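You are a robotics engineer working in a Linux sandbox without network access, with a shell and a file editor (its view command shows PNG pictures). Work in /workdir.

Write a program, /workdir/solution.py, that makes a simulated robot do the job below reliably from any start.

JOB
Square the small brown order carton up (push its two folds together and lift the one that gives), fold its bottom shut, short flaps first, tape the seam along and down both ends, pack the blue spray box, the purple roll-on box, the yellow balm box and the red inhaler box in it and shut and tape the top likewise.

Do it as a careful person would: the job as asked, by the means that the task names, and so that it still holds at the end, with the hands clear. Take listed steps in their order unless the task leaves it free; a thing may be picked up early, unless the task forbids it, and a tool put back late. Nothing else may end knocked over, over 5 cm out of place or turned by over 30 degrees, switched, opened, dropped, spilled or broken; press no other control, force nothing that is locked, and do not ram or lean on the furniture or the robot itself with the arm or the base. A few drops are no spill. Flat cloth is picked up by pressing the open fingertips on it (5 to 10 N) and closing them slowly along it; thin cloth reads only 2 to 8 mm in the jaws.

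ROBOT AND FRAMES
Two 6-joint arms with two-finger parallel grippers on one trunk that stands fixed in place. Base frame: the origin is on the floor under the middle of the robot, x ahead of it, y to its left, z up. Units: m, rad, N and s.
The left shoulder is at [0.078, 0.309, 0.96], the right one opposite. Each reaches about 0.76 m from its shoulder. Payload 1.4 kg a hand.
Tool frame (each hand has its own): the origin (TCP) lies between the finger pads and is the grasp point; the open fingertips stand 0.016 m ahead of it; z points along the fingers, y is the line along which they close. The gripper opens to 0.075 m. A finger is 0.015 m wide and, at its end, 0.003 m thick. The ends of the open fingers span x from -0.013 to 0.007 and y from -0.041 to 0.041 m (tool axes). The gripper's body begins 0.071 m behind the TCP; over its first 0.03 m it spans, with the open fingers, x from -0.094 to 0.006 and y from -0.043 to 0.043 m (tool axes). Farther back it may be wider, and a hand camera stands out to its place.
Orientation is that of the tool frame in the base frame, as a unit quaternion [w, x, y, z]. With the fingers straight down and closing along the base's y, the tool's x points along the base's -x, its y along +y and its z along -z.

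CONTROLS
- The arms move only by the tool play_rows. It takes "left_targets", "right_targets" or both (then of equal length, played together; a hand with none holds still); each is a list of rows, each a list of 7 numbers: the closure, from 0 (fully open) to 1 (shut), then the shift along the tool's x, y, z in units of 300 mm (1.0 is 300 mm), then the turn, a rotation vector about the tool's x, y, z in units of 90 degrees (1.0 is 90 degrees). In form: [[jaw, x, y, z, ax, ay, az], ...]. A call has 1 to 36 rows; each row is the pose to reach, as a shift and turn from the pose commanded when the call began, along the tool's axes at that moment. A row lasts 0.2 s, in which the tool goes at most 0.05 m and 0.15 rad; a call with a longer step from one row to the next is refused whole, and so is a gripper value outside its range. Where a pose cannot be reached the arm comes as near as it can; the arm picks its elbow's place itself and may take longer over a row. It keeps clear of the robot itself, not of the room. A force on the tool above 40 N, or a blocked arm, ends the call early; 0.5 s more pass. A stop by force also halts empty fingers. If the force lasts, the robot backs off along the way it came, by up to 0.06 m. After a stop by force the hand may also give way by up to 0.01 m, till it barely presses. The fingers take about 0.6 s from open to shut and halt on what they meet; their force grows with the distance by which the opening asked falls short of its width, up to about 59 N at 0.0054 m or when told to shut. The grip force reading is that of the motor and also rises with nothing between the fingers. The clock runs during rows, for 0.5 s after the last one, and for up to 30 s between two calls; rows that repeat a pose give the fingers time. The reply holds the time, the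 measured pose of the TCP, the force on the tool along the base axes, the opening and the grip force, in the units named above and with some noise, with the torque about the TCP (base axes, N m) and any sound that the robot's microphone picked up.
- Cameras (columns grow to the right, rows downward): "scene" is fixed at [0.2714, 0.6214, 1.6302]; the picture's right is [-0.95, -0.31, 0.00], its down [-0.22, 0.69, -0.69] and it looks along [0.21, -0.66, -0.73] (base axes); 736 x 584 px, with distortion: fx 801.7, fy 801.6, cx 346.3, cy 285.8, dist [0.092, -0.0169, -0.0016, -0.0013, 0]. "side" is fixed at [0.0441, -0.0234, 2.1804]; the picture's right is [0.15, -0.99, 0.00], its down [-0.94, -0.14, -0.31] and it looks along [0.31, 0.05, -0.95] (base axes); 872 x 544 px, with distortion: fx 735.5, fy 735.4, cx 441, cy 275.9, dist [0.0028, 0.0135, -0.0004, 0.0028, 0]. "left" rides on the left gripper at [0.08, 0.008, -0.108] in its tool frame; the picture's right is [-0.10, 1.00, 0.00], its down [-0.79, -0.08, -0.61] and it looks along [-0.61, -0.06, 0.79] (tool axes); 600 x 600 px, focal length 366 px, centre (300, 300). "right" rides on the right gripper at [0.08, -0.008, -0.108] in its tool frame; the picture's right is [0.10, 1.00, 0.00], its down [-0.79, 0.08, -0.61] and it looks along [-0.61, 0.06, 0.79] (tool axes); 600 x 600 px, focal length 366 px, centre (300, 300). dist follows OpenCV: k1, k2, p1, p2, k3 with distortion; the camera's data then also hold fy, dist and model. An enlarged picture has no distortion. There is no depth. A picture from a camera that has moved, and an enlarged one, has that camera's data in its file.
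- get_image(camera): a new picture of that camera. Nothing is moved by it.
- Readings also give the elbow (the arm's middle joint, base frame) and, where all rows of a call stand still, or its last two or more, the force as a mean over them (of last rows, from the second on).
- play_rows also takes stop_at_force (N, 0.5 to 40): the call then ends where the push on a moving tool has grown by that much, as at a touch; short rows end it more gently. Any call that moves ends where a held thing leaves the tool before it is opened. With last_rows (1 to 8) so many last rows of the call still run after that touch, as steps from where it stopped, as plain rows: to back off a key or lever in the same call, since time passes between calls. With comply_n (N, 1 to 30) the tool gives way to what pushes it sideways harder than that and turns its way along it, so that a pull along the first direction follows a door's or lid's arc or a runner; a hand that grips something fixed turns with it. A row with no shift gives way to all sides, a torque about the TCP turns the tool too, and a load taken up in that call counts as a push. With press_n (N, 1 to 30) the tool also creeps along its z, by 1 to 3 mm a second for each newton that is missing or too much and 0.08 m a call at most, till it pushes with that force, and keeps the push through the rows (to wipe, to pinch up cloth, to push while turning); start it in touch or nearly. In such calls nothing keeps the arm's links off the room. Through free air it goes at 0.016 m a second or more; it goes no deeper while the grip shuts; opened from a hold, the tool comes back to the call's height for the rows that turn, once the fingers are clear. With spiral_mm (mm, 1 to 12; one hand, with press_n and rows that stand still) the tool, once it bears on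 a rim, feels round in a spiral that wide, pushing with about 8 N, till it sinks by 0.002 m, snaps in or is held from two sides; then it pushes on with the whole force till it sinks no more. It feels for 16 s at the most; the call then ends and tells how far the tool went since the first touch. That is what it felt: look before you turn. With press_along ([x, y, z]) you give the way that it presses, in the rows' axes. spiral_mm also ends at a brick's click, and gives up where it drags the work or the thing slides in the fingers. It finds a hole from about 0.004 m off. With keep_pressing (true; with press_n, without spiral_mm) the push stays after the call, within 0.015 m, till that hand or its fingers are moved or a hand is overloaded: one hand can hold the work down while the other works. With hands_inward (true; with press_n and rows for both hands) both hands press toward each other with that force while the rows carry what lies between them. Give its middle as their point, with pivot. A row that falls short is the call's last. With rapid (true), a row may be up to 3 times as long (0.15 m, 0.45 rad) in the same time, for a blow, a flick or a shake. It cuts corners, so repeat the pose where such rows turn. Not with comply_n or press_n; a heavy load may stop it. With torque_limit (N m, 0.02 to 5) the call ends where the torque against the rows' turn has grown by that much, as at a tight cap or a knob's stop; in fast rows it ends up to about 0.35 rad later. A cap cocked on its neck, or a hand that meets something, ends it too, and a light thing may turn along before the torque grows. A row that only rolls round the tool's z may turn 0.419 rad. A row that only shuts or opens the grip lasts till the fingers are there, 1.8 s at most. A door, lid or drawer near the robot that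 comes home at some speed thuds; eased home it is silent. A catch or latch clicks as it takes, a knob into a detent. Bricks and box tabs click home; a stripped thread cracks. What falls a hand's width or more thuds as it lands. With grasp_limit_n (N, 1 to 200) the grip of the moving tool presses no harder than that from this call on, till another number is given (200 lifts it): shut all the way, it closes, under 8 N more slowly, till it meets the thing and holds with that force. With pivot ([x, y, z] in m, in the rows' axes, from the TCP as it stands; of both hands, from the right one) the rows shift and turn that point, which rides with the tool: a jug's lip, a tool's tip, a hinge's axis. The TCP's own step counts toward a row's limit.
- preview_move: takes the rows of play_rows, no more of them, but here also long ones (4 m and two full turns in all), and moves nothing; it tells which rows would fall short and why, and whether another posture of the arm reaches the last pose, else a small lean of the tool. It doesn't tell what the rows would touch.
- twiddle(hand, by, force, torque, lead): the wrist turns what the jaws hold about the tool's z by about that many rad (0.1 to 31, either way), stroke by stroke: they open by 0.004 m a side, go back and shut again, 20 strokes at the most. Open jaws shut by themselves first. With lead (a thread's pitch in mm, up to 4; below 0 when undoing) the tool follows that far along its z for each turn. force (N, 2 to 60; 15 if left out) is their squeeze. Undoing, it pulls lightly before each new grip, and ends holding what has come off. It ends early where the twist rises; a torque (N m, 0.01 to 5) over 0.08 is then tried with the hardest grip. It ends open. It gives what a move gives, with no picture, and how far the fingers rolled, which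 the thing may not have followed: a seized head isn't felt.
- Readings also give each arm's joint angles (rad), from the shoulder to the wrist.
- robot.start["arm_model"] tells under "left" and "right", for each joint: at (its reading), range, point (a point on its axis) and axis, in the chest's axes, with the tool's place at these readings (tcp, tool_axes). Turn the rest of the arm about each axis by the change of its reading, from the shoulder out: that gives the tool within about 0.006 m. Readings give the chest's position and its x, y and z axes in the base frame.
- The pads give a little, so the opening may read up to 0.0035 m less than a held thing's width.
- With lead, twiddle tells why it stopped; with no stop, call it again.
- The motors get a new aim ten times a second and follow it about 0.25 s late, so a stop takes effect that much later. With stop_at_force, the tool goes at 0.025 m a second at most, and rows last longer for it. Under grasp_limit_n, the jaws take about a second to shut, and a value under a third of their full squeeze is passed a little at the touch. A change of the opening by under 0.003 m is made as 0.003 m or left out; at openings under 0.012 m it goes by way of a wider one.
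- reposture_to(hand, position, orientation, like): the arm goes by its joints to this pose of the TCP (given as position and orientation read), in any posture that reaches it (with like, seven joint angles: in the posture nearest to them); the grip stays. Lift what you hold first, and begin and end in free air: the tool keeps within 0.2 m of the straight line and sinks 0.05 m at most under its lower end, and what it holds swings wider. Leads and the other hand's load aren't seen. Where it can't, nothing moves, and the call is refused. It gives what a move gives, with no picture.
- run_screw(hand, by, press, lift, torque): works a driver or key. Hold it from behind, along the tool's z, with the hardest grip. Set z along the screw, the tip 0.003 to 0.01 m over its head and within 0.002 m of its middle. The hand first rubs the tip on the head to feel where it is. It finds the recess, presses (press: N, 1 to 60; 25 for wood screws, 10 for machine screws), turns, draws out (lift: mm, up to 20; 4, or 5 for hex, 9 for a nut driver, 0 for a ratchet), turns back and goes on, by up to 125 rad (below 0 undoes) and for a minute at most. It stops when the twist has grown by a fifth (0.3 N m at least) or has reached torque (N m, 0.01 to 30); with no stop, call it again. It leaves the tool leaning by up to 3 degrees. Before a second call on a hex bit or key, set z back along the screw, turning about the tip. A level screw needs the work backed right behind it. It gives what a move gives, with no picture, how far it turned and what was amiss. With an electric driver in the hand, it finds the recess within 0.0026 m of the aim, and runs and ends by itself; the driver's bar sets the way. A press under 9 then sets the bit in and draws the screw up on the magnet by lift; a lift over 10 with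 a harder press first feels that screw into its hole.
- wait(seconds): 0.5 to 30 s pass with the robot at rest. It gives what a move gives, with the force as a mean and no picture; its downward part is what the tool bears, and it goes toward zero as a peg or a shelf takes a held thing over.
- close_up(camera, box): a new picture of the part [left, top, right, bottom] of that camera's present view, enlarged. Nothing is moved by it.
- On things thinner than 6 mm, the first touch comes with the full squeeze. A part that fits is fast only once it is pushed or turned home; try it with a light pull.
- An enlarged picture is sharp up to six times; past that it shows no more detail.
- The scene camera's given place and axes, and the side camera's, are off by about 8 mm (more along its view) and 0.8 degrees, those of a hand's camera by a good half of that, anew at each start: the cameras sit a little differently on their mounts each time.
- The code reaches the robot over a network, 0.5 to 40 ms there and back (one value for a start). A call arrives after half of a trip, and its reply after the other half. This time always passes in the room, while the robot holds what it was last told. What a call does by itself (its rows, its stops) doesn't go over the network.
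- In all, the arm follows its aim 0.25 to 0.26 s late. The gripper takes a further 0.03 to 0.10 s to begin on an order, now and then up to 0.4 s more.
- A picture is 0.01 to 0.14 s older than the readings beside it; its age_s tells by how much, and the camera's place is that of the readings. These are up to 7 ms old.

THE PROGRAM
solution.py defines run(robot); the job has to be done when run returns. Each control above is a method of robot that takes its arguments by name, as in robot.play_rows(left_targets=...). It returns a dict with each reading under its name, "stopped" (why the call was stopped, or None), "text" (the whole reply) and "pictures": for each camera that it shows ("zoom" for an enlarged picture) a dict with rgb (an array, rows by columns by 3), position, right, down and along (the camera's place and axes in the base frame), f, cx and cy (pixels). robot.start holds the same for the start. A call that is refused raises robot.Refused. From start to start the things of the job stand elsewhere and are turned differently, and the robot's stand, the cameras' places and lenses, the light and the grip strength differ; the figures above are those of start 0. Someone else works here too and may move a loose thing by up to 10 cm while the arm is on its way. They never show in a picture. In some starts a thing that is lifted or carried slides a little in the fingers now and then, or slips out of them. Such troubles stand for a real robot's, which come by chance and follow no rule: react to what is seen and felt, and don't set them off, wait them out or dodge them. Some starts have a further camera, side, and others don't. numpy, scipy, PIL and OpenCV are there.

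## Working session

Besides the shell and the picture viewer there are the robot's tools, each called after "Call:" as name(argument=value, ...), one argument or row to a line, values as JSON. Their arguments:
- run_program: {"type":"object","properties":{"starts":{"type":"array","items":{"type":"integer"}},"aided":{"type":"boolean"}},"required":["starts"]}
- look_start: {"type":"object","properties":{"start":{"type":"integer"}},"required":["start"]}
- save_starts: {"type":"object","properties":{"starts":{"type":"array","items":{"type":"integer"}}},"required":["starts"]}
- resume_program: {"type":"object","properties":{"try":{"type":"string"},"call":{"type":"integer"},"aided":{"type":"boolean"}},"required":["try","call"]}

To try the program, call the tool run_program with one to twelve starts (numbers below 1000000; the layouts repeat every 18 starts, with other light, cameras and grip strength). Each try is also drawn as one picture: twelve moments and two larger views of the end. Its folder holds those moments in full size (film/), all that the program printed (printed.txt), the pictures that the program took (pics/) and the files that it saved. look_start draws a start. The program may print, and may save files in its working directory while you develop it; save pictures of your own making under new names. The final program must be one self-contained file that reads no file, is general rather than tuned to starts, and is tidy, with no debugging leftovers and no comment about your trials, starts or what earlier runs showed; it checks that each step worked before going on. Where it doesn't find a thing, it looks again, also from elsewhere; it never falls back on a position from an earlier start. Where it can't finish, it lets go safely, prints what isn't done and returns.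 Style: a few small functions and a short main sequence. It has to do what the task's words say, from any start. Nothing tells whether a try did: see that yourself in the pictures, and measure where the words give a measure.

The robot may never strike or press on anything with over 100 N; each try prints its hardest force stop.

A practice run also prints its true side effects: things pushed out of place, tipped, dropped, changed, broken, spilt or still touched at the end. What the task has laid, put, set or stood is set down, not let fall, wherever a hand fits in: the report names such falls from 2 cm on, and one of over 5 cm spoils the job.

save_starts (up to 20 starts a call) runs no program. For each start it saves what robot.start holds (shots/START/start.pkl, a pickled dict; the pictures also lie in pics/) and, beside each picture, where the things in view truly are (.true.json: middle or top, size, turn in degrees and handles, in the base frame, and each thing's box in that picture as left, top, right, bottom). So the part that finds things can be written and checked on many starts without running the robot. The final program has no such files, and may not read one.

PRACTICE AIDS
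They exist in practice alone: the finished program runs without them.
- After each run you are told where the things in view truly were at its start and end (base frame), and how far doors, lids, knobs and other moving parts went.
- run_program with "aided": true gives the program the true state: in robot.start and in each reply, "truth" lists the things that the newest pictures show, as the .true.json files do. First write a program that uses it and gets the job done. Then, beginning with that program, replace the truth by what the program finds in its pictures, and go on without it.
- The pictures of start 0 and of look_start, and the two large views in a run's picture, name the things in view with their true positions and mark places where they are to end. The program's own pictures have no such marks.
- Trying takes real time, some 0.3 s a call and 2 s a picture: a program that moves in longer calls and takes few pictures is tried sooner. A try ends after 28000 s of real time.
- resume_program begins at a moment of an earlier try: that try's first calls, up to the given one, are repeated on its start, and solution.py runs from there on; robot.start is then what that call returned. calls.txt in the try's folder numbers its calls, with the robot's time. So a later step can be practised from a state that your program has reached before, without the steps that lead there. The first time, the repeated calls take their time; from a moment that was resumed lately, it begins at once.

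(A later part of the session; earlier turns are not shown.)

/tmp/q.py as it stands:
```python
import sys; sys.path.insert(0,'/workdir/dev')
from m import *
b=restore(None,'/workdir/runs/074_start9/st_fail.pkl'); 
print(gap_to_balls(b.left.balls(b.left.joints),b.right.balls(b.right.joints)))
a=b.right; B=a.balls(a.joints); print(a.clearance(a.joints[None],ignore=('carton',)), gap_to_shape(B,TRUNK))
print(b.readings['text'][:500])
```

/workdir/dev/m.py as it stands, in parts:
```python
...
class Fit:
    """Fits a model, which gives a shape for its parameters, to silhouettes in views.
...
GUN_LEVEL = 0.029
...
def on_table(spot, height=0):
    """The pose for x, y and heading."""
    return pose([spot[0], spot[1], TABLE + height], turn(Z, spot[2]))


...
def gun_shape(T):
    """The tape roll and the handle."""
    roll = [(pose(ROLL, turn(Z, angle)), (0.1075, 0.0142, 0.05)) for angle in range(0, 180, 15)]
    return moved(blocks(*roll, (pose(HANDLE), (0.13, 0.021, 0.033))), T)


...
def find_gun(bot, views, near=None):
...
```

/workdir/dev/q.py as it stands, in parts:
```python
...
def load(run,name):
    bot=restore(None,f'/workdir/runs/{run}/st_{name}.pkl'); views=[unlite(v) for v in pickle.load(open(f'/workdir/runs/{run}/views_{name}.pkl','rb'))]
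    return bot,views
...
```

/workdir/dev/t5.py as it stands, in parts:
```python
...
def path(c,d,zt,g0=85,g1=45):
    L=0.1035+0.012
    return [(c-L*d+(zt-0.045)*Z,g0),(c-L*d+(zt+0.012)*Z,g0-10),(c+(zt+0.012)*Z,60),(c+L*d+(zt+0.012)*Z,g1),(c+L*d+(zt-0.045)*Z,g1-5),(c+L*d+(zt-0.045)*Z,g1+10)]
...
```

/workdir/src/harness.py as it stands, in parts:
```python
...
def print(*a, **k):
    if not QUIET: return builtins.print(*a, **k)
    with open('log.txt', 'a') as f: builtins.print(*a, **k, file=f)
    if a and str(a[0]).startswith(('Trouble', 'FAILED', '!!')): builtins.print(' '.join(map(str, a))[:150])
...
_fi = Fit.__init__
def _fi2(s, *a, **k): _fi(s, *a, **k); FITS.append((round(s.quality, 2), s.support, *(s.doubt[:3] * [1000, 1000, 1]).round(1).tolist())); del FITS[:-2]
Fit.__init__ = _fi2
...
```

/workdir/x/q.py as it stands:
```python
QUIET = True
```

Call:
run_program(
  starts=[3,7,8,9,10,11],
  aided=true,
)

```text
start 3: the program ran to its end; ended at 29 s after 34 calls; force stops 0; side effects: none; picture: runs/119_start3/film.png
truly, at the start (base frame, m): small brown order carton middle [0.395, -0.147, 0.742], turned -108.0 degrees; blue spray box middle [0.285, 0.301, 0.757], turned 43.0 degrees; small brown order carton inside top [0.35, -0.133, 0.818], turned -108.0 degrees; purple roll-on box middle [0.448, 0.285, 0.757], turned -118.0 degrees; yellow balm box middle [0.401, 0.141, 0.757], turned 2.0 degrees; red inhaler box middle [0.385, 0.06, 0.781], turned 4.0 degrees; small brown order carton left bottom flap middle [0.319, -0.097, 0.748], turned to 0.0 degrees (shut 90.0, open 0.0); small brown order carton front bottom flap middle [0.308, -0.12, 0.742], turned to 0.0 degrees (shut 90.0, open 0.0); small brown order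 carton left wall middle [0.403, -0.124, 0.748], turned to 2.0 degrees (shut 90.0, open 0.0); small brown order carton back bottom flap middle [0.262, -0.262, 0.751], turned to 0.0 degrees (shut 90.0, open 0.0); small brown order carton right bottom flap middle [0.258, -0.287, 0.744], turned to -0.0 degrees (shut 90.0, open 0.0); small brown order carton back wall middle [0.349, -0.29, 0.751], turned to 178.0 degrees (shut 90.0, open 0.0); small brown order carton left top flap middle [0.486, -0.15, 0.748], turned to 0.0 degrees (shut 90.0, open 0.0); small brown order carton front top flap middle [0.482, -0.175, 0.742], turned to 0.0 degrees (shut 90.0, open 0.0); small brown order carton right wall middle [0.342, -0.314, 0.744], turned to 2.0 degrees (shut 90.0, open 0.0); carton leaflet middle [0.638, 0.12, 0.873], turned -90.0 degrees
truly, at the end (base frame, m): small brown order carton middle [0.395, -0.147, 0.742], turned -108.0 degrees; blue spray box middle [0.285, 0.301, 0.757], turned 43.0 degrees; small brown order carton inside top [0.35, -0.133, 0.818], turned -108.0 degrees; purple roll-on box middle [0.448, 0.285, 0.757], turned -118.0 degrees; yellow balm box middle [0.401, 0.141, 0.757], turned 2.0 degrees; red inhaler box middle [0.385, 0.06, 0.781], turned 4.0 degrees; small brown order carton right bottom flap middle [0.258, -0.287, 0.744], turned to -0.0 degrees (shut 90.0, open 0.0); red tape gun middle [0.449, -0.521, 0.769], turned 10.0 degrees; small brown order carton right wall middle [0.342, -0.314, 0.744], turned to 2.0 degrees (shut 90.0, open 0.0); small brown order carton back bottom flap middle [0.262, -0.262, 0.751], turned to 0.0 degrees (shut 90.0, open 0.0); small brown order carton back wall middle [0.349, -0.29, 0.751], turned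 to 178.0 degrees (shut 90.0, open 0.0); small brown order carton right top flap middle [0.425, -0.341, 0.744], turned to -0.0 degrees (shut 90.0, open 0.0); small brown order carton back top flap middle [0.436, -0.318, 0.751], turned to 0.0 degrees (shut 90.0, open 0.0)
truly, parts that move: small brown order carton left bottom flap turns from 90 (shut) to 0 (open) degrees: 0 at the start, 0 to 0 on the way, 0 at the end; small brown order carton front bottom flap turns from 90 (shut) to 0 (open) degrees: 0 at the start, 0 to 0 on the way, 0 at the end; small brown order carton left wall turns from 90 (shut) to 0 (open) degrees: 2 at the start, 2 to 2 on the way, 2 at the end; small brown order carton back bottom flap turns from 90 (shut) to 0 (open) degrees: 0 at the start, 0 to 0 on the way, 0 at the end; small brown order carton right bottom flap turns from 90 (shut) to 0 (open) degrees: -0 at the start, -0 to -0 on the way, -0 at the end; small brown order carton back wall turns from 90 (shut) to 0 (open) degrees: 178 at the start, 178 to 178 on the way, 178 at the end; small brown order carton left top flap turns from 90 (shut) to 0 (open) degrees: 0 at the start, 0 to 0 on the way, 0 at the end; small brown order carton front top flap turns from 90 (shut) to 0 (open) degrees: 0 at the start, 0 to 0 on the way, 0 at the end
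!! call 6 calibrate:1048 sight:1022 _fi2:2769
Trouble: operands could not be broadcast together with shapes (0,) (3,) 
!! call 20 calibrate:1048 sight:1022 _fi2:2769
Trouble: operands could not be broadcast together with shapes (0,) (3,) 
!! call 34 calibrate:1048 sight:1022 _fi2:2769
Trouble: operands could not be broadcast together with shapes (0,) (3,) 
FAILED at call 34 run:2689 Trouble('gave up')

start 7: the program ran to its end; ended at 27 s after 34 calls; force stops 0; side effects: none; picture: runs/119_start7/film.png
truly, at the start (base frame, m): small brown order carton middle [0.409, -0.214, 0.742], turned -117.0 degrees; blue spray box middle [0.337, 0.266, 0.757], turned -126.0 degrees; small brown order carton inside top [0.367, -0.193, 0.818], turned -117.0 degrees; purple roll-on box middle [0.43, 0.162, 0.757], turned -11.0 degrees; yellow balm box middle [0.491, 0.012, 0.757], turned -78.0 degrees; red inhaler box middle [0.409, 0.048, 0.781], turned -91.0 degrees; small brown order carton left bottom flap middle [0.342, -0.152, 0.748], turned to 0.0 degrees (shut 90.0, open 0.0); small brown order carton left wall middle [0.42, -0.192, 0.748], turned to 2.0 degrees (shut 90.0, open 0.0); small brown order carton front bottom flap middle [0.327, -0.172, 0.742], turned to 0.0 degrees (shut 90.0, open 0.0); small brown order carton back wall middle [0.34, -0.347, 0.751], turned to 178.0 degrees (shut 90.0, open 0.0); small brown order carton back bottom flap middle [0.259, -0.305, 0.751], turned to 0.0 degrees (shut 90.0, open 0.0); small brown order carton left top flap middle [0.498, -0.232, 0.748], turned to 0.0 degrees (shut 90.0, open 0.0); small brown order carton front top flap middle [0.49, -0.256, 0.742], turned to 0.0 degrees (shut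 90.0, open 0.0); small brown order carton back top flap middle [0.421, -0.389, 0.751], turned to 0.0 degrees (shut 90.0, open 0.0); brown gift tray middle [0.5, 0.45, 0.755], turned -90.0 degrees; red tape gun middle [0.449, -0.571, 0.769], turned 10.0 degrees
truly, at the end (base frame, m): small brown order carton middle [0.409, -0.214, 0.742], turned -117.0 degrees; blue spray box middle [0.337, 0.266, 0.757], turned -126.0 degrees; small brown order carton inside top [0.367, -0.193, 0.818], turned -117.0 degrees; purple roll-on box middle [0.43, 0.162, 0.757], turned -11.0 degrees; yellow balm box middle [0.491, 0.012, 0.757], turned -78.0 degrees; red inhaler box middle [0.409, 0.048, 0.781], turned -91.0 degrees; small brown order carton back bottom flap middle [0.259, -0.305, 0.751], turned to 0.0 degrees (shut 90.0, open 0.0); small brown order carton back wall middle [0.34, -0.347, 0.751], turned to 178.0 degrees (shut 90.0, open 0.0); small brown order carton right top flap middle [0.406, -0.41, 0.744], turned to -0.0 degrees (shut 90.0, open 0.0); red tape gun middle [0.449, -0.571, 0.769], turned 10.0 degrees; small brown order carton back top flap middle [0.421, -0.389, 0.751], turned to 0.0 degrees (shut 90.0, open 0.0)
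truly, parts that move: small brown order carton left bottom flap turns from 90 (shut) to 0 (open) degrees: 0 at the start, 0 to 0 on the way, 0 at the end; small brown order carton left wall turns from 90 (shut) to 0 (open) degrees: 2 at the start, 2 to 2 on the way, 2 at the end; small brown order carton front bottom flap turns from 90 (shut) to 0 (open) degrees: 0 at the start, 0 to 0 on the way, 0 at the end; small brown order carton back wall turns from 90 (shut) to 0 (open) degrees: 178 at the start, 178 to 178 on the way, 178 at the end; small brown order carton back bottom flap turns from 90 (shut) to 0 (open) degrees: 0 at the start, 0 to 0 on the way, 0 at the end; small brown order carton left top flap turns from 90 (shut) to 0 (open) degrees: 0 at the start, 0 to 0 on the way, 0 at the end; small brown order carton front top flap turns from 90 (shut) to 0 (open) degrees: 0 at the start, 0 to 0 on the way, 0 at the end; small brown order carton back top flap turns from 90 (shut) to 0 (open) degrees: 0 at the start, 0 to 0 on the way, 0 at the end
!! call 6 calibrate:1048 sight:1022 _fi2:2769
Trouble: operands could not be broadcast together with shapes (0,) (3,) 
!! call 20 calibrate:1048 sight:1022 _fi2:2769
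Trouble: operands could not be broadcast together with shapes (0,) (3,) 
!! call 34 calibrate:1048 sight:1022 _fi2:2769
Trouble: operands could not be broadcast together with shapes (0,) (3,) 
FAILED at call 34 run:2689 Trouble('gave up')

start 8: the program ran to its end; ended at 27 s after 34 calls; force stops 0; side effects: none; picture: runs/119_start8/film.png
truly, at the start (base frame, m): small brown order carton middle [0.291, -0.22, 0.742], turned -118.0 degrees; blue spray box middle [0.626, 0.125, 0.757], turned -161.0 degrees; small brown order carton inside top [0.249, -0.198, 0.818], turned -118.0 degrees; purple roll-on box middle [0.493, 0.074, 0.757], turned 119.0 degrees; yellow balm box middle [0.438, -0.086, 0.757], turned 140.0 degrees; red inhaler box middle [0.578, -0.117, 0.757], turned 53.0 degrees; small brown order carton left wall middle [0.303, -0.198, 0.748], turned to 2.0 degrees (shut 90.0, open 0.0); small brown order carton left top flap middle [0.38, -0.239, 0.748], turned to 0.0 degrees (shut 90.0, open 0.0); small brown order carton front top flap middle [0.371, -0.263, 0.742], turned to 0.0 degrees (shut 90.0, open 0.0); small brown order carton left bottom flap middle [0.225, -0.157, 0.748], turned to 0.0 degrees (shut 90.0, open 0.0); small brown order carton front bottom flap middle [0.21, -0.177, 0.742], turned to 0.0 degrees (shut 90.0, open 0.0); small brown order carton back wall middle [0.22, -0.352, 0.751], turned to 178.0 degrees (shut 90.0, open 0.0); small brown order carton back top flap middle [0.301, -0.395, 0.751], turned to 0.0 degrees (shut 90.0, open 0.0); small brown order carton back bottom flap middle [0.14, -0.309, 0.751], turned to 0.0 degrees (shut 90.0, open 0.0); carton leaflet middle [0.678,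 -0.233, 0.873], turned -135.0 degrees; red tape gun middle [0.09, -0.545, 0.769], turned -35.0 degrees
truly, at the end (base frame, m): small brown order carton middle [0.291, -0.22, 0.742], turned -118.0 degrees; blue spray box middle [0.626, 0.125, 0.757], turned -161.0 degrees; small brown order carton inside top [0.249, -0.198, 0.818], turned -118.0 degrees; purple roll-on box middle [0.493, 0.074, 0.757], turned 119.0 degrees; yellow balm box middle [0.438, -0.086, 0.757], turned 140.0 degrees; red inhaler box middle [0.578, -0.117, 0.757], turned 53.0 degrees; red tape gun middle [0.09, -0.545, 0.769], turned -35.0 degrees; small brown order carton back top flap middle [0.301, -0.395, 0.751], turned to 0.0 degrees (shut 90.0, open 0.0); small brown order carton back wall middle [0.22, -0.352, 0.751], turned to 178.0 degrees (shut 90.0, open 0.0); small brown order carton back bottom flap middle [0.14, -0.309, 0.751], turned to 0.0 degrees (shut 90.0, open 0.0)
truly, parts that move: small brown order carton left wall turns from 90 (shut) to 0 (open) degrees: 2 at the start, 2 to 2 on the way, 2 at the end; small brown order carton left top flap turns from 90 (shut) to 0 (open) degrees: 0 at the start, 0 to 0 on the way, 0 at the end; small brown order carton front top flap turns from 90 (shut) to 0 (open) degrees: 0 at the start, 0 to 0 on the way, 0 at the end; small brown order carton left bottom flap turns from 90 (shut) to 0 (open) degrees: 0 at the start, 0 to 0 on the way, 0 at the end; small brown order carton front bottom flap turns from 90 (shut) to 0 (open) degrees: 0 at the start, 0 to 0 on the way, 0 at the end; small brown order carton back wall turns from 90 (shut) to 0 (open) degrees: 178 at the start, 178 to 178 on the way, 178 at the end; small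 brown order carton back top flap turns from 90 (shut) to 0 (open) degrees: 0 at the start, 0 to 0 on the way, 0 at the end; small brown order carton back bottom flap turns from 90 (shut) to 0 (open) degrees: 0 at the start, 0 to 0 on the way, 0 at the end
!! call 6 calibrate:1048 sight:1022 _fi2:2769
Trouble: operands could not be broadcast together with shapes (0,) (3,) 
!! call 20 calibrate:1048 sight:1022 _fi2:2769
Trouble: operands could not be broadcast together with shapes (0,) (3,) 
!! call 34 calibrate:1048 sight:1022 _fi2:2769
Trouble: operands could not be broadcast together with shapes (0,) (3,) 
FAILED at call 34 run:2689 Trouble('gave up')

start 9: the program ran to its end; ended at 26 s after 34 calls; force stops 0; side effects: none; picture: runs/119_start9/film.png
truly, at the start (base frame, m): small brown order carton middle [0.42, -0.299, 0.742], turned -81.0 degrees; blue spray box middle [0.293, 0.153, 0.757], turned 174.0 degrees; small brown order carton inside top [0.374, -0.307, 0.818], turned -81.0 degrees; purple roll-on box middle [0.425, 0.077, 0.757], turned 27.0 degrees; yellow balm box middle [0.375, -0.021, 0.781], turned 0.0 degrees; red inhaler box middle [0.44, -0.103, 0.757], turned 162.0 degrees; small brown order carton left bottom flap middle [0.33, -0.289, 0.748], turned to 0.0 degrees (shut 90.0, open 0.0); small brown order carton front bottom flap middle [0.33, -0.314, 0.742], turned to 0.0 degrees (shut 90.0, open 0.0); small brown order carton left wall middle [0.416, -0.275, 0.748], turned to 2.0 degrees (shut 90.0, open 0.0); small brown order carton left top flap middle [0.502, -0.261, 0.748], turned to 0.0 degrees (shut 90.0, open 0.0); small brown order carton back bottom flap middle [0.354, -0.462, 0.751],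 turned to 0.0 degrees (shut 90.0, open 0.0); small brown order carton front top flap middle [0.51, -0.285, 0.742], turned to 0.0 degrees (shut 90.0, open 0.0); brown gift tray middle [0.5, 0.35, 0.755], turned -90.0 degrees; small brown order carton back wall middle [0.444, -0.447, 0.751], turned to 178.0 degrees (shut 90.0, open 0.0); small brown order carton right bottom flap middle [0.362, -0.486, 0.744], turned to -0.0 degrees (shut 90.0, open 0.0); small brown order carton right wall middle [0.448, -0.472, 0.744], turned to 2.0 degrees (shut 90.0, open 0.0)
truly, at the end (base frame, m): small brown order carton middle [0.42, -0.299, 0.742], turned -81.0 degrees; blue spray box middle [0.293, 0.153, 0.757], turned 174.0 degrees; small brown order carton inside top [0.374, -0.307, 0.818], turned -81.0 degrees; purple roll-on box middle [0.425, 0.077, 0.757], turned 27.0 degrees; yellow balm box middle [0.375, -0.021, 0.781], turned 0.0 degrees; red inhaler box middle [0.44, -0.103, 0.757], turned 162.0 degrees; small brown order carton back bottom flap middle [0.354, -0.462, 0.751], turned to 0.0 degrees (shut 90.0, open 0.0); small brown order carton right bottom flap middle [0.362, -0.486, 0.744], turned to -0.0 degrees (shut 90.0, open 0.0); small brown order carton back wall middle [0.444, -0.447, 0.751], turned to 178.0 degrees (shut 90.0, open 0.0); small brown order carton right wall middle [0.448, -0.472, 0.744], turned to 2.0 degrees (shut 90.0, open 0.0); small brown order carton front bottom flap middle [0.33, -0.314, 0.742], turned to 0.0 degrees (shut 90.0, open 0.0); small brown order carton left bottom flap middle [0.33, -0.289, 0.748], turned to 0.0 degrees (shut 90.0, open 0.0); red tape gun middle [0.449, -0.671, 0.769], turned 10.0 degrees
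truly, parts that move: small brown order carton left bottom flap turns from 90 (shut) to 0 (open) degrees: 0 at the start, 0 to 0 on the way, 0 at the end; small brown order carton front bottom flap turns from 90 (shut) to 0 (open) degrees: 0 at the start, 0 to 0 on the way, 0 at the end; small brown order carton left wall turns from 90 (shut) to 0 (open) degrees: 2 at the start, 2 to 2 on the way, 2 at the end; small brown order carton left top flap turns from 90 (shut) to 0 (open) degrees: 0 at the start, 0 to 0 on the way, 0 at the end; small brown order carton back bottom flap turns from 90 (shut) to 0 (open) degrees: 0 at the start, 0 to 0 on the way, 0 at the end; small brown order carton front top flap turns from 90 (shut) to 0 (open) degrees: 0 at the start, 0 to 0 on the way, 0 at the end; small brown order carton back wall turns from 90 (shut) to 0 (open) degrees: 178 at the start, 178 to 178 on the way, 178 at the end; small brown order carton right bottom flap turns from 90 (shut) to 0 (open) degrees: -0 at the start, -0 to -0 on the way, -0 at the end
!! call 6 calibrate:1048 sight:1022 _fi2:2769
Trouble: operands could not be broadcast together with shapes (0,) (3,) 
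!! call 20 calibrate:1048 sight:1022 _fi2:2769
Trouble: operands could not be broadcast together with shapes (0,) (3,) 
!! call 34 calibrate:1048 sight:1022 _fi2:2769
Trouble: operands could not be broadcast together with shapes (0,) (3,) 
FAILED at call 34 run:2689 Trouble('gave up')

start 10: the program ran to its end; ended at 27 s after 34 calls; force stops 0; side effects: none; picture: runs/119_start10/film.png
truly, at the start (base frame, m): small brown order carton middle [0.51, -0.115, 0.742], turned -90.0 degrees; blue spray box middle [0.453, 0.321, 0.757], turned -58.0 degrees; small brown order carton inside top [0.463, -0.115, 0.818], turned -90.0 degrees; purple roll-on box middle [0.479, 0.197, 0.781], turned 0.0 degrees; yellow balm box middle [0.475, 0.129, 0.781], turned 0.0 degrees; red inhaler box middle [0.588, 0.113, 0.757], turned -105.0 degrees; small brown order carton left bottom flap middle [0.423, -0.09, 0.748], turned to 0.0 degrees (shut 90.0, open 0.0); small brown order carton front bottom flap middle [0.419, -0.115, 0.742], turned to 0.0 degrees (shut 90.0, open 0.0); small brown order carton back bottom flap middle [0.419, -0.265, 0.751], turned to 0.0 degrees (shut 90.0, open 0.0); small brown order carton left wall middle [0.51, -0.09, 0.748], turned to 2.0 degrees (shut 90.0, open 0.0); small brown order carton back wall middle [0.51, -0.265, 0.751], turned to 178.0 degrees (shut 90.0, open 0.0); small brown order carton left top flap middle [0.597, -0.09, 0.748], turned to 0.0 degrees (shut 90.0, open 0.0); small brown order carton front top flap middle [0.601, -0.115, 0.742], turned to 0.0 degrees (shut 90.0, open 0.0); small brown order carton back top flap middle [0.601, -0.265, 0.751], turned to 0.0 degrees (shut 90.0,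 open 0.0)
truly, at the end (base frame, m): small brown order carton middle [0.51, -0.115, 0.742], turned -90.0 degrees; blue spray box middle [0.453, 0.321, 0.757], turned -58.0 degrees; small brown order carton inside top [0.463, -0.115, 0.818], turned -90.0 degrees; purple roll-on box middle [0.479, 0.197, 0.781], turned 0.0 degrees; yellow balm box middle [0.475, 0.129, 0.781], turned 0.0 degrees; red inhaler box middle [0.588, 0.113, 0.757], turned -105.0 degrees
truly, parts that move: small brown order carton left bottom flap turns from 90 (shut) to 0 (open) degrees: 0 at the start, 0 to 0 on the way, 0 at the end; small brown order carton front bottom flap turns from 90 (shut) to 0 (open) degrees: 0 at the start, 0 to 0 on the way, 0 at the end; small brown order carton back bottom flap turns from 90 (shut) to 0 (open) degrees: 0 at the start, 0 to 0 on the way, 0 at the end; small brown order carton left wall turns from 90 (shut) to 0 (open) degrees: 2 at the start, 2 to 2 on the way, 2 at the end; small brown order carton back wall turns from 90 (shut) to 0 (open) degrees: 178 at the start, 178 to 178 on the way, 178 at the end; small brown order carton left top flap turns from 90 (shut) to 0 (open) degrees: 0 at the start, 0 to 0 on the way, 0 at the end; small brown order carton front top flap turns from 90 (shut) to 0 (open) degrees: 0 at the start, 0 to 0 on the way, 0 at the end; small brown order carton back top flap turns from 90 (shut) to 0 (open) degrees: 0 at the start, 0 to 0 on the way, 0 at the end
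!! call 6 calibrate:1048 sight:1022 _fi2:2769
Trouble: operands could not be broadcast together with shapes (0,) (3,) 
!! call 20 calibrate:1048 sight:1022 _fi2:2769
Trouble: operands could not be broadcast together with shapes (0,) (3,) 
!! call 34 calibrate:1048 sight:1022 _fi2:2769
Trouble: operands could not be broadcast together with shapes (0,) (3,) 
FAILED at call 34 run:2689 Trouble('gave up')

start 11: the program ran to its end; ended at 27 s after 34 calls; force stops 0; side effects: none; picture: runs/119_start11/film.png
truly, at the start (base frame, m): small brown order carton middle [0.378, -0.242, 0.742], turned -85.0 degrees; blue spray box middle [0.4, 0.143, 0.757], turned -76.0 degrees; small brown order carton inside top [0.332, -0.246, 0.818], turned -85.0 degrees; purple roll-on box middle [0.525, 0.06, 0.757], turned 71.0 degrees; yellow balm box middle [0.32, -0.016, 0.757], turned -87.0 degrees; red inhaler box middle [0.419, -0.032, 0.757], turned 83.0 degrees; small brown order carton left bottom flap middle [0.289, -0.224, 0.748], turned to 0.0 degrees (shut 90.0, open 0.0); small brown order carton left wall middle [0.376, -0.217, 0.748], turned to 2.0 degrees (shut 90.0, open 0.0); small brown order carton front bottom flap middle [0.287, -0.25, 0.742], turned to 0.0 degrees (shut 90.0, open 0.0); small brown order carton left top flap middle [0.464, -0.21, 0.748], turned to 0.0 degrees (shut 90.0, open 0.0); small brown order carton front top flap middle [0.469, -0.235, 0.742], turned to 0.0 degrees (shut 90.0, open 0.0); small brown order carton back bottom flap middle [0.3, -0.399, 0.751], turned to 0.0 degrees (shut 90.0, open 0.0); brown gift tray middle [0.55, 0.4, 0.755], turned -90.0 degrees; small brown order carton back wall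 middle [0.391, -0.392, 0.751], turned to 178.0 degrees (shut 90.0, open 0.0); small brown order carton back top flap middle [0.482, -0.384, 0.751], turned to 0.0 degrees (shut 90.0, open 0.0)
truly, at the end (base frame, m): small brown order carton middle [0.378, -0.242, 0.742], turned -85.0 degrees; blue spray box middle [0.4, 0.143, 0.757], turned -76.0 degrees; small brown order carton inside top [0.332, -0.246, 0.818], turned -85.0 degrees; purple roll-on box middle [0.525, 0.06, 0.757], turned 71.0 degrees; yellow balm box middle [0.32, -0.016, 0.757], turned -87.0 degrees; red inhaler box middle [0.419, -0.032, 0.757], turned 83.0 degrees; small brown order carton back bottom flap middle [0.3, -0.399, 0.751], turned to 0.0 degrees (shut 90.0, open 0.0); small brown order carton back wall middle [0.391, -0.392, 0.751], turned to 178.0 degrees (shut 90.0, open 0.0); small brown order carton front bottom flap middle [0.287, -0.25, 0.742], turned to 0.0 degrees (shut 90.0, open 0.0); red tape gun middle [0.499, -0.621, 0.769], turned 10.0 degrees
truly, parts that move: small brown order carton left bottom flap turns from 90 (shut) to 0 (open) degrees: 0 at the start, 0 to 0 on the way, 0 at the end; small brown order carton left wall turns from 90 (shut) to 0 (open) degrees: 2 at the start, 2 to 2 on the way, 2 at the end; small brown order carton front bottom flap turns from 90 (shut) to 0 (open) degrees: 0 at the start, 0 to 0 on the way, 0 at the end; small brown order carton left top flap turns from 90 (shut) to 0 (open) degrees: 0 at the start, 0 to 0 on the way, 0 at the end; small brown order carton front top flap turns from 90 (shut) to 0 (open) degrees: 0 at the start, 0 to 0 on the way, 0 at the end; small brown order carton back bottom flap turns from 90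 (shut) to 0 (open) degrees: 0 at the start, 0 to 0 on the way, 0 at the end; small brown order carton back wall turns from 90 (shut) to 0 (open) degrees: 178 at the start, 178 to 178 on the way, 178 at the end; small brown order carton back top flap turns from 90 (shut) to 0 (open) degrees: 0 at the start, 0 to 0 on the way, 0 at the end
!! call 6 calibrate:1048 sight:1022 _fi2:2769
Trouble: operands could not be broadcast together with shapes (0,) (3,) 
!! call 20 calibrate:1048 sight:1022 _fi2:2769
Trouble: operands could not be broadcast together with shapes (0,) (3,) 
!! call 34 calibrate:1048 sight:1022 _fi2:2769
Trouble: operands could not be broadcast together with shapes (0,) (3,) 
FAILED at call 34 run:2689 Trouble('gave up')
```

```bash
cd /workdir; sed -i 's/\*(s.doubt\[:3\] \* \[1000, 1000, 1\]).round(1).tolist()/*(np.r_[s.doubt, 0, 0, 0][:3] * [1000, 1000, 1]).round(1).tolist()/' src/harness.py; python3 tools/build.py; cat > /tmp/a.py <<'E'
import sys; sys.path.insert(0,'/workdir/dev')
from q import *
bot,views=load('116_start5','c552')
find_gun(bot,views[:3],np.array([.386,-.534,44.9])); print(bot.places['gun'], m.FITS)
Fit(bot, lambda s: gun_shape(on_table(bot.places['gun'], GUN_LEVEL)), [], [], views, ('orange', 'red'), 0.015); print(m.FITS)
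E
python3 /tmp/a.py; python3 tools/build.py x=x/q.py
```

```text
[ 0.387 -0.534 44.899] [(0.52, 67, 0.8, 1.1, 0.3), (0.75, 101, 0.7, 0.6, 0.3)]
[(0.75, 101, 0.7, 0.6, 0.3), (0.81, 279, 0.0, 0.0, 0.0)]
```

Call:
run_program(
  starts=[3,7,8,9,10,11],
  aided=true,
)

```text
start 3: the program ran to its end; ended at 245 s after 130 calls; force stops 0; side effects: none; picture: runs/120_start3/film.png
truly, at the start (base frame, m): small brown order carton middle [0.395, -0.147, 0.742], turned -108.0 degrees; blue spray box middle [0.285, 0.301, 0.757], turned 43.0 degrees; small brown order carton inside top [0.35, -0.133, 0.818], turned -108.0 degrees; purple roll-on box middle [0.448, 0.285, 0.757], turned -118.0 degrees; yellow balm box middle [0.401, 0.141, 0.757], turned 2.0 degrees; red inhaler box middle [0.385, 0.06, 0.781], turned 4.0 degrees; small brown order carton left bottom flap middle [0.319, -0.097, 0.748], turned to 0.0 degrees (shut 90.0, open 0.0); small brown order carton front bottom flap middle [0.308, -0.12, 0.742], turned to 0.0 degrees (shut 90.0, open 0.0); small brown order carton left wall middle [0.403, -0.124, 0.748], turned to 2.0 degrees (shut 90.0, open 0.0); small brown order carton back bottom flap middle [0.262, -0.262, 0.751], turned to 0.0 degrees (shut 90.0, open 0.0); small brown order carton right bottom flap middle [0.258, -0.287, 0.744], turned to -0.0 degrees (shut 90.0, open 0.0); small brown order carton back wall middle [0.349, -0.29, 0.751], turned to 178.0 degrees (shut 90.0, open 0.0); small brown order carton left top flap middle [0.486, -0.15, 0.748], turned to 0.0 degrees (shut 90.0, open 0.0); small brown order carton front top flap middle [0.482, -0.175, 0.742], turned to 0.0 degrees (shut 90.0, open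 0.0); small brown order carton right wall middle [0.342, -0.314, 0.744], turned to 2.0 degrees (shut 90.0, open 0.0); carton leaflet middle [0.638, 0.12, 0.873], turned -90.0 degrees
truly, at the end (base frame, m): blue spray box middle [0.285, 0.301, 0.757], turned 43.0 degrees; small brown order carton inside top [0.35, -0.133, 0.818], turned -108.0 degrees; purple roll-on box middle [0.448, 0.285, 0.757], turned -118.0 degrees; yellow balm box middle [0.401, 0.141, 0.757], turned 2.0 degrees; red inhaler box middle [0.385, 0.06, 0.781], turned 4.0 degrees; red tape gun middle [0.449, -0.521, 0.769], turned 10.0 degrees; small brown order carton right bottom flap middle [0.258, -0.287, 0.744], turned to -0.0 degrees (shut 90.0, open 0.0); small brown order carton right wall middle [0.342, -0.314, 0.744], turned to 2.0 degrees (shut 90.0, open 0.0); small brown order carton back bottom flap middle [0.262, -0.262, 0.751], turned to 0.0 degrees (shut 90.0, open 0.0); small brown order carton back wall middle [0.349, -0.29, 0.751], turned to 178.0 degrees (shut 90.0, open 0.0); small brown order carton right top flap middle [0.425, -0.341, 0.744], turned to -0.0 degrees (shut 90.0, open 0.0)
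truly, parts that move: small brown order carton left bottom flap turns from 90 (shut) to 0 (open) degrees: 0 at the start, 0 to 0 on the way, 0 at the end; small brown order carton front bottom flap turns from 90 (shut) to 0 (open) degrees: 0 at the start, 0 to 0 on the way, 0 at the end; small brown order carton left wall turns from 90 (shut) to 0 (open) degrees: 2 at the start, 2 to 2 on the way, 2 at the end; small brown order carton back bottom flap turns from 90 (shut) to 0 (open) degrees: 0 at the start, 0 to 0 on the way, 0 at the end; small brown order carton right bottom flap turns from 90 (shut) to 0 (open) degrees: -0 at the start, -0 to -0 on the way, -0 at the end; small brown order carton back wall turns from 90 (shut) to 0 (open) degrees: 178 at the start, 178 to 178 on the way, 178 at the end; small brown order carton left top flap turns from 90 (shut) to 0 (open) degrees: 0 at the start, 0 to 0 on the way, 0 at the end; small brown order carton front top flap turns from 90 (shut) to 0 (open) degrees: 0 at the start, 0 to 0 on the way, 0 at the end
!! call 58 shift_carton_aside:1347 slide_carton:1331
Trouble: there is no way to slide the carton
!! call 94 shift_carton_aside:1347 slide_carton:1331
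Trouble: there is no way to slide the carton
!! call 130 shift_carton_aside:1347 slide_carton:1331
Trouble: there is no way to slide the carton
FAILED at call 130 run:2689 Trouble('gave up')

start 7: the program ran to its end; ended at 1863 s after 1272 calls; force stops 0; side effects: none; picture: runs/120_start7/film.png
truly, at the start (base frame, m): small brown order carton middle [0.409, -0.214, 0.742], turned -117.0 degrees; blue spray box middle [0.337, 0.266, 0.757], turned -126.0 degrees; small brown order carton inside top [0.367, -0.193, 0.818], turned -117.0 degrees; purple roll-on box middle [0.43, 0.162, 0.757], turned -11.0 degrees; yellow balm box middle [0.491, 0.012, 0.757], turned -78.0 degrees; red inhaler box middle [0.409, 0.048, 0.781], turned -91.0 degrees; small brown order carton left bottom flap middle [0.342, -0.152, 0.748], turned to 0.0 degrees (shut 90.0, open 0.0); small brown order carton left wall middle [0.42, -0.192, 0.748], turned to 2.0 degrees (shut 90.0, open 0.0); small brown order carton front bottom flap middle [0.327, -0.172, 0.742], turned to 0.0 degrees (shut 90.0, open 0.0); small brown order carton back wall middle [0.34, -0.347, 0.751], turned to 178.0 degrees (shut 90.0, open 0.0); small brown order carton back bottom flap middle [0.259, -0.305, 0.751], turned to 0.0 degrees (shut 90.0, open 0.0); small brown order carton left top flap middle [0.498, -0.232, 0.748], turned to 0.0 degrees (shut 90.0, open 0.0); small brown order carton front top flap middle [0.49, -0.256, 0.742], turned to 0.0 degrees (shut 90.0, open 0.0); small brown order carton back top flap middle [0.421, -0.389, 0.751], turned to 0.0 degrees (shut 90.0, open 0.0); brown gift tray middle [0.5, 0.45, 0.755], turned -90.0 degrees; red tape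 gun middle [0.449, -0.571, 0.769], turned 10.0 degrees
truly, at the end (base frame, m): small brown order carton middle [0.47, -0.107, 0.795], turned -47.0 degrees; yellow balm box middle [0.402, -0.134, 0.788], turned -138.0 degrees; red inhaler box middle [0.445, -0.188, 0.788], turned -137.0 degrees; red tape gun middle [0.449, -0.574, 0.769], turned 10.0 degrees
truly, parts that move: small brown order carton left bottom flap turns from 90 (shut) to 0 (open) degrees: 0 at the start, 0 to 89.7 on the way, 89.7 at the end; small brown order carton left wall turns from 90 (shut) to 0 (open) degrees: 2 at the start, 2 to 87.6 on the way, 87.6 at the end; small brown order carton front bottom flap turns from 90 (shut) to 0 (open) degrees: 0 at the start, 0 to 90.1 on the way, 90 at the end; small brown order carton back wall turns from 90 (shut) to 0 (open) degrees: 178 at the start, 92.4 to 178 on the way, 92.4 at the end; small brown order carton back bottom flap turns from 90 (shut) to 0 (open) degrees: 0 at the start, 0 to 90 on the way, 90 at the end; small brown order carton left top flap turns from 90 (shut) to 0 (open) degrees: 0 at the start, 0 to 100.3 on the way, 90 at the end; small brown order carton front top flap turns from 90 (shut) to 0 (open) degrees: 0 at the start, -1.4 to 90.3 on the way, 90.3 at the end; small brown order carton back top flap turns from 90 (shut) to 0 (open) degrees: 0 at the start, -15.2 to 90.3 on the way, 90.2 at the end
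!! call 562 shut_and_tape:2387 tape_near_half:2330 roll_on_seam:2297
Trouble: the roller is not on the seam
!! call 1094 shut_and_tape:2385 fold_flaps:2157 press_near_flap:2141 push_flaps:2030 send:495 take:505
Trouble: a move ended early: stopped in row 6 (left hand): the arm was blocked (hand on something outside); the commanded pose is now the measured one

start 8: the program ran to its end; ended at 1694 s after 1140 calls; force stops 0; side effects: none; picture: runs/120_start8/film.png
truly, at the start (base frame, m): small brown order carton middle [0.291, -0.22, 0.742], turned -118.0 degrees; blue spray box middle [0.626, 0.125, 0.757], turned -161.0 degrees; small brown order carton inside top [0.249, -0.198, 0.818], turned -118.0 degrees; purple roll-on box middle [0.493, 0.074, 0.757], turned 119.0 degrees; yellow balm box middle [0.438, -0.086, 0.757], turned 140.0 degrees; red inhaler box middle [0.578, -0.117, 0.757], turned 53.0 degrees; small brown order carton left wall middle [0.303, -0.198, 0.748], turned to 2.0 degrees (shut 90.0, open 0.0); small brown order carton left top flap middle [0.38, -0.239, 0.748], turned to 0.0 degrees (shut 90.0, open 0.0); small brown order carton front top flap middle [0.371, -0.263, 0.742], turned to 0.0 degrees (shut 90.0, open 0.0); small brown order carton left bottom flap middle [0.225, -0.157, 0.748], turned to 0.0 degrees (shut 90.0, open 0.0); small brown order carton front bottom flap middle [0.21, -0.177, 0.742], turned to 0.0 degrees (shut 90.0, open 0.0); small brown order carton back wall middle [0.22, -0.352, 0.751], turned to 178.0 degrees (shut 90.0, open 0.0); small brown order carton back top flap middle [0.301, -0.395, 0.751], turned to 0.0 degrees (shut 90.0, open 0.0); small brown order carton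 back bottom flap middle [0.14, -0.309, 0.751], turned to 0.0 degrees (shut 90.0, open 0.0); carton leaflet middle [0.678, -0.233, 0.873], turned -135.0 degrees; red tape gun middle [0.09, -0.545, 0.769], turned -35.0 degrees
truly, at the end (base frame, m): small brown order carton middle [0.457, -0.1, 0.795], turned -49.0 degrees; blue spray box middle [0.426, -0.177, 0.788], turned -139.0 degrees; small brown order carton inside top [0.4, -0.151, 0.748], turned -49.0 degrees; purple roll-on box middle [0.353, -0.094, 0.788], turned 41.0 degrees; yellow balm box middle [0.454, -0.208, 0.788], turned 42.0 degrees; red inhaler box middle [0.381, -0.124, 0.788], turned 40.0 degrees; red tape gun middle [0.089, -0.546, 0.769], turned -34.0 degrees
truly, parts that move: small brown order carton left wall turns from 90 (shut) to 0 (open) degrees: 2 at the start, 2 to 89.7 on the way, 89.7 at the end; small brown order carton left top flap turns from 90 (shut) to 0 (open) degrees: 0 at the start, 0 to 100.3 on the way, 90 at the end; small brown order carton front top flap turns from 90 (shut) to 0 (open) degrees: 0 at the start, -2 to 90.3 on the way, 90.3 at the end; small brown order carton left bottom flap turns from 90 (shut) to 0 (open) degrees: 0 at the start, 0 to 89.7 on the way, 89.7 at the end; small brown order carton front bottom flap turns from 90 (shut) to 0 (open) degrees: 0 at the start, 0 to 90.1 on the way, 90 at the end; small brown order carton back wall turns from 90 (shut) to 0 (open) degrees: 178 at the start, 90.3 to 178 on the way, 90.3 at the end; small brown order carton back top flap turns from 90 (shut) to 0 (open) degrees: 0 at the start, -20.5 to 90.3 on the way, 90.1 at the end; small brown order carton back bottom flap turns from 90 (shut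) to 0 (open) degrees: 0 at the start, 0 to 90 on the way, 90 at the end

start 9: the program ran to its end; ended at 1707 s after 1180 calls; force stops 0; side effects: none; picture: runs/120_start9/film.png
truly, at the start (base frame, m): small brown order carton middle [0.42, -0.299, 0.742], turned -81.0 degrees; blue spray box middle [0.293, 0.153, 0.757], turned 174.0 degrees; small brown order carton inside top [0.374, -0.307, 0.818], turned -81.0 degrees; purple roll-on box middle [0.425, 0.077, 0.757], turned 27.0 degrees; yellow balm box middle [0.375, -0.021, 0.781], turned 0.0 degrees; red inhaler box middle [0.44, -0.103, 0.757], turned 162.0 degrees; small brown order carton left bottom flap middle [0.33, -0.289, 0.748], turned to 0.0 degrees (shut 90.0, open 0.0); small brown order carton front bottom flap middle [0.33, -0.314, 0.742], turned to 0.0 degrees (shut 90.0, open 0.0); small brown order carton left wall middle [0.416, -0.275, 0.748], turned to 2.0 degrees (shut 90.0, open 0.0); small brown order carton left top flap middle [0.502, -0.261, 0.748], turned to 0.0 degrees (shut 90.0, open 0.0); small brown order carton back bottom flap middle [0.354, -0.462, 0.751], turned to 0.0 degrees (shut 90.0, open 0.0); small brown order carton front top flap middle [0.51, -0.285, 0.742], turned to 0.0 degrees (shut 90.0, open 0.0); brown gift tray middle [0.5, 0.35, 0.755], turned -90.0 degrees; small brown order carton back wall middle [0.444, -0.447, 0.751], turned to 178.0 degrees (shut 90.0, open 0.0); small brown order carton right bottom flap middle [0.362, -0.486, 0.744], turned to -0.0 degrees (shut 90.0, open 0.0); small brown order carton right wall middle [0.448, -0.472, 0.744], turned to 2.0 degrees (shut 90.0, open 0.0)
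truly, at the end (base frame, m): small brown order carton middle [0.446, -0.121, 0.795], turned -48.0 degrees; purple roll-on box middle [0.368, -0.145, 0.788], turned 41.0 degrees; yellow balm box middle [0.418, -0.199, 0.788], turned 43.0 degrees; red tape gun middle [0.45, -0.674, 0.769], turned 10.0 degrees; small brown order carton back wall middle [0.334, -0.225, 0.795], turned to 90.7 degrees (shut 90.0, open 0.0); small brown order carton back top flap middle [0.362, -0.2, 0.848], turned to 90.2 degrees (shut 90.0, open 0.0)
truly, parts that move: small brown order carton left bottom flap turns from 90 (shut) to 0 (open) degrees: 0 at the start, 0 to 89.8 on the way, 89.7 at the end; small brown order carton front bottom flap turns from 90 (shut) to 0 (open) degrees: 0 at the start, 0 to 90.1 on the way, 90 at the end; small brown order carton left wall turns from 90 (shut) to 0 (open) degrees: 2 at the start, 2 to 89.4 on the way, 89.3 at the end; small brown order carton left top flap turns from 90 (shut) to 0 (open) degrees: 0 at the start, 0 to 100.2 on the way, 90 at the end; small brown order carton back bottom flap turns from 90 (shut) to 0 (open) degrees: 0 at the start, 0 to 90 on the way, 90 at the end; small brown order carton front top flap turns from 90 (shut) to 0 (open) degrees: 0 at the start, 0 to 90.3 on the way, 90.3 at the end; small brown order carton back wall turns from 90 (shut) to 0 (open) degrees: 178 at the start, 90.6 to 178 on the way, 90.7 at the end; small brown order carton right bottom flap turns from 90 (shut) to 0 (open) degrees: -0 at the start, -0 to 89.8 on the way, 89.7 at the end
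!! call 965 shut_and_tape:2387 tape_near_half:2323 gauge_gun:2277 gauge:1547
Trouble: what the right hand holds is not clearly seen

start 10: the program ran to its end; ended at 227 s after 123 calls; force stops 0; side effects: none; picture: runs/120_start10/film.png
truly, at the start (base frame, m): small brown order carton middle [0.51, -0.115, 0.742], turned -90.0 degrees; blue spray box middle [0.453, 0.321, 0.757], turned -58.0 degrees; small brown order carton inside top [0.463, -0.115, 0.818], turned -90.0 degrees; purple roll-on box middle [0.479, 0.197, 0.781], turned 0.0 degrees; yellow balm box middle [0.475, 0.129, 0.781], turned 0.0 degrees; red inhaler box middle [0.588, 0.113, 0.757], turned -105.0 degrees; small brown order carton left bottom flap middle [0.423, -0.09, 0.748], turned to 0.0 degrees (shut 90.0, open 0.0); small brown order carton front bottom flap middle [0.419, -0.115, 0.742], turned to 0.0 degrees (shut 90.0, open 0.0); small brown order carton back bottom flap middle [0.419, -0.265, 0.751], turned to 0.0 degrees (shut 90.0, open 0.0); small brown order carton left wall middle [0.51, -0.09, 0.748], turned to 2.0 degrees (shut 90.0, open 0.0); small brown order carton back wall middle [0.51, -0.265, 0.751], turned to 178.0 degrees (shut 90.0, open 0.0); small brown order carton left top flap middle [0.597, -0.09, 0.748], turned to 0.0 degrees (shut 90.0, open 0.0); small brown order carton front top flap middle [0.601, -0.115, 0.742], turned to 0.0 degrees (shut 90.0, open 0.0); small brown order carton back top flap middle [0.601, -0.265, 0.751], turned to 0.0 degrees (shut 90.0, open 0.0)
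truly, at the end (base frame, m): small brown order carton middle [0.51, -0.115, 0.742], turned -90.0 degrees; blue spray box middle [0.453, 0.321, 0.757], turned -58.0 degrees; small brown order carton inside top [0.463, -0.115, 0.818], turned -90.0 degrees; purple roll-on box middle [0.479, 0.197, 0.781], turned 0.0 degrees; yellow balm box middle [0.475, 0.129, 0.781], turned 0.0 degrees; red inhaler box middle [0.588, 0.113, 0.757], turned -105.0 degrees
truly, parts that move: small brown order carton left bottom flap turns from 90 (shut) to 0 (open) degrees: 0 at the start, 0 to 0 on the way, 0 at the end; small brown order carton front bottom flap turns from 90 (shut) to 0 (open) degrees: 0 at the start, 0 to 0 on the way, 0 at the end; small brown order carton back bottom flap turns from 90 (shut) to 0 (open) degrees: 0 at the start, 0 to 0 on the way, 0 at the end; small brown order carton left wall turns from 90 (shut) to 0 (open) degrees: 2 at the start, 2 to 2 on the way, 2 at the end; small brown order carton back wall turns from 90 (shut) to 0 (open) degrees: 178 at the start, 178 to 178 on the way, 178 at the end; small brown order carton left top flap turns from 90 (shut) to 0 (open) degrees: 0 at the start, 0 to 0 on the way, 0 at the end; small brown order carton front top flap turns from 90 (shut) to 0 (open) degrees: 0 at the start, 0 to 0 on the way, 0 at the end; small brown order carton back top flap turns from 90 (shut) to 0 (open) degrees: 0 at the start, 0 to 0 on the way, 0 at the end
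!! call 59 shift_carton_aside:1347 slide_carton:1331
Trouble: there is no way to slide the carton
!! call 87 shift_carton_aside:1347 slide_carton:1331
Trouble: there is no way to slide the carton
!! call 123 shift_carton_aside:1347 slide_carton:1331
Trouble: there is no way to slide the carton
FAILED at call 123 run:2689 Trouble('gave up')

start 11: the program ran to its end; ended at 1942 s after 1290 calls; force stops 0; side effects: none; picture: runs/120_start11/film.png
truly, at the start (base frame, m): small brown order carton middle [0.378, -0.242, 0.742], turned -85.0 degrees; blue spray box middle [0.4, 0.143, 0.757], turned -76.0 degrees; small brown order carton inside top [0.332, -0.246, 0.818], turned -85.0 degrees; purple roll-on box middle [0.525, 0.06, 0.757], turned 71.0 degrees; yellow balm box middle [0.32, -0.016, 0.757], turned -87.0 degrees; red inhaler box middle [0.419, -0.032, 0.757], turned 83.0 degrees; small brown order carton left bottom flap middle [0.289, -0.224, 0.748], turned to 0.0 degrees (shut 90.0, open 0.0); small brown order carton left wall middle [0.376, -0.217, 0.748], turned to 2.0 degrees (shut 90.0, open 0.0); small brown order carton front bottom flap middle [0.287, -0.25, 0.742], turned to 0.0 degrees (shut 90.0, open 0.0); small brown order carton left top flap middle [0.464, -0.21, 0.748], turned to 0.0 degrees (shut 90.0, open 0.0); small brown order carton front top flap middle [0.469, -0.235, 0.742], turned to 0.0 degrees (shut 90.0, open 0.0); small brown order carton back bottom flap middle [0.3, -0.399, 0.751], turned to 0.0 degrees (shut 90.0, open 0.0); brown gift tray middle [0.55, 0.4, 0.755], turned -90.0 degrees; small brown order carton back wall middle [0.391, -0.392, 0.751], turned to 178.0 degrees (shut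 90.0, open 0.0); small brown order carton back top flap middle [0.482, -0.384, 0.751], turned to 0.0 degrees (shut 90.0, open 0.0)
truly, at the end (base frame, m): small brown order carton middle [0.479, -0.117, 0.795], turned -48.0 degrees; blue spray box middle [0.401, -0.138, 0.788], turned -139.0 degrees; purple roll-on box middle [0.452, -0.194, 0.788], turned 41.0 degrees; yellow balm box middle [0.479, -0.226, 0.788], turned -138.0 degrees; red inhaler box middle [0.373, -0.107, 0.788], turned 42.0 degrees; red tape gun middle [0.5, -0.623, 0.769], turned 10.0 degrees
truly, parts that move: small brown order carton left bottom flap turns from 90 (shut) to 0 (open) degrees: 0 at the start, 0 to 109.3 on the way, 89.7 at the end; small brown order carton left wall turns from 90 (shut) to 0 (open) degrees: 2 at the start, 2 to 135 on the way, 89.6 at the end; small brown order carton front bottom flap turns from 90 (shut) to 0 (open) degrees: 0 at the start, -0.7 to 90.3 on the way, 90 at the end; small brown order carton left top flap turns from 90 (shut) to 0 (open) degrees: 0 at the start, -0.5 to 100.3 on the way, 90 at the end; small brown order carton front top flap turns from 90 (shut) to 0 (open) degrees: 0 at the start, -4.9 to 90.3 on the way, 90.3 at the end; small brown order carton back bottom flap turns from 90 (shut) to 0 (open) degrees: 0 at the start, -1.9 to 90.3 on the way, 90 at the end; small brown order carton back wall turns from 90 (shut) to 0 (open) degrees: 178 at the start, 45 to 178 on the way, 90.4 at the end; small brown order carton back top flap turns from 90 (shut) to 0 (open) degrees: 0 at the start, -15 to 90.3 on the way, 90.2 at the end
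!! call 665 shut_and_tape:2386 take_gun:2249 pick_gun:2210 send:495 take:505
Trouble: a move ended early: stopped in row 6 (right hand): the held thing left the tool; the commanded pose is now the measured one
```

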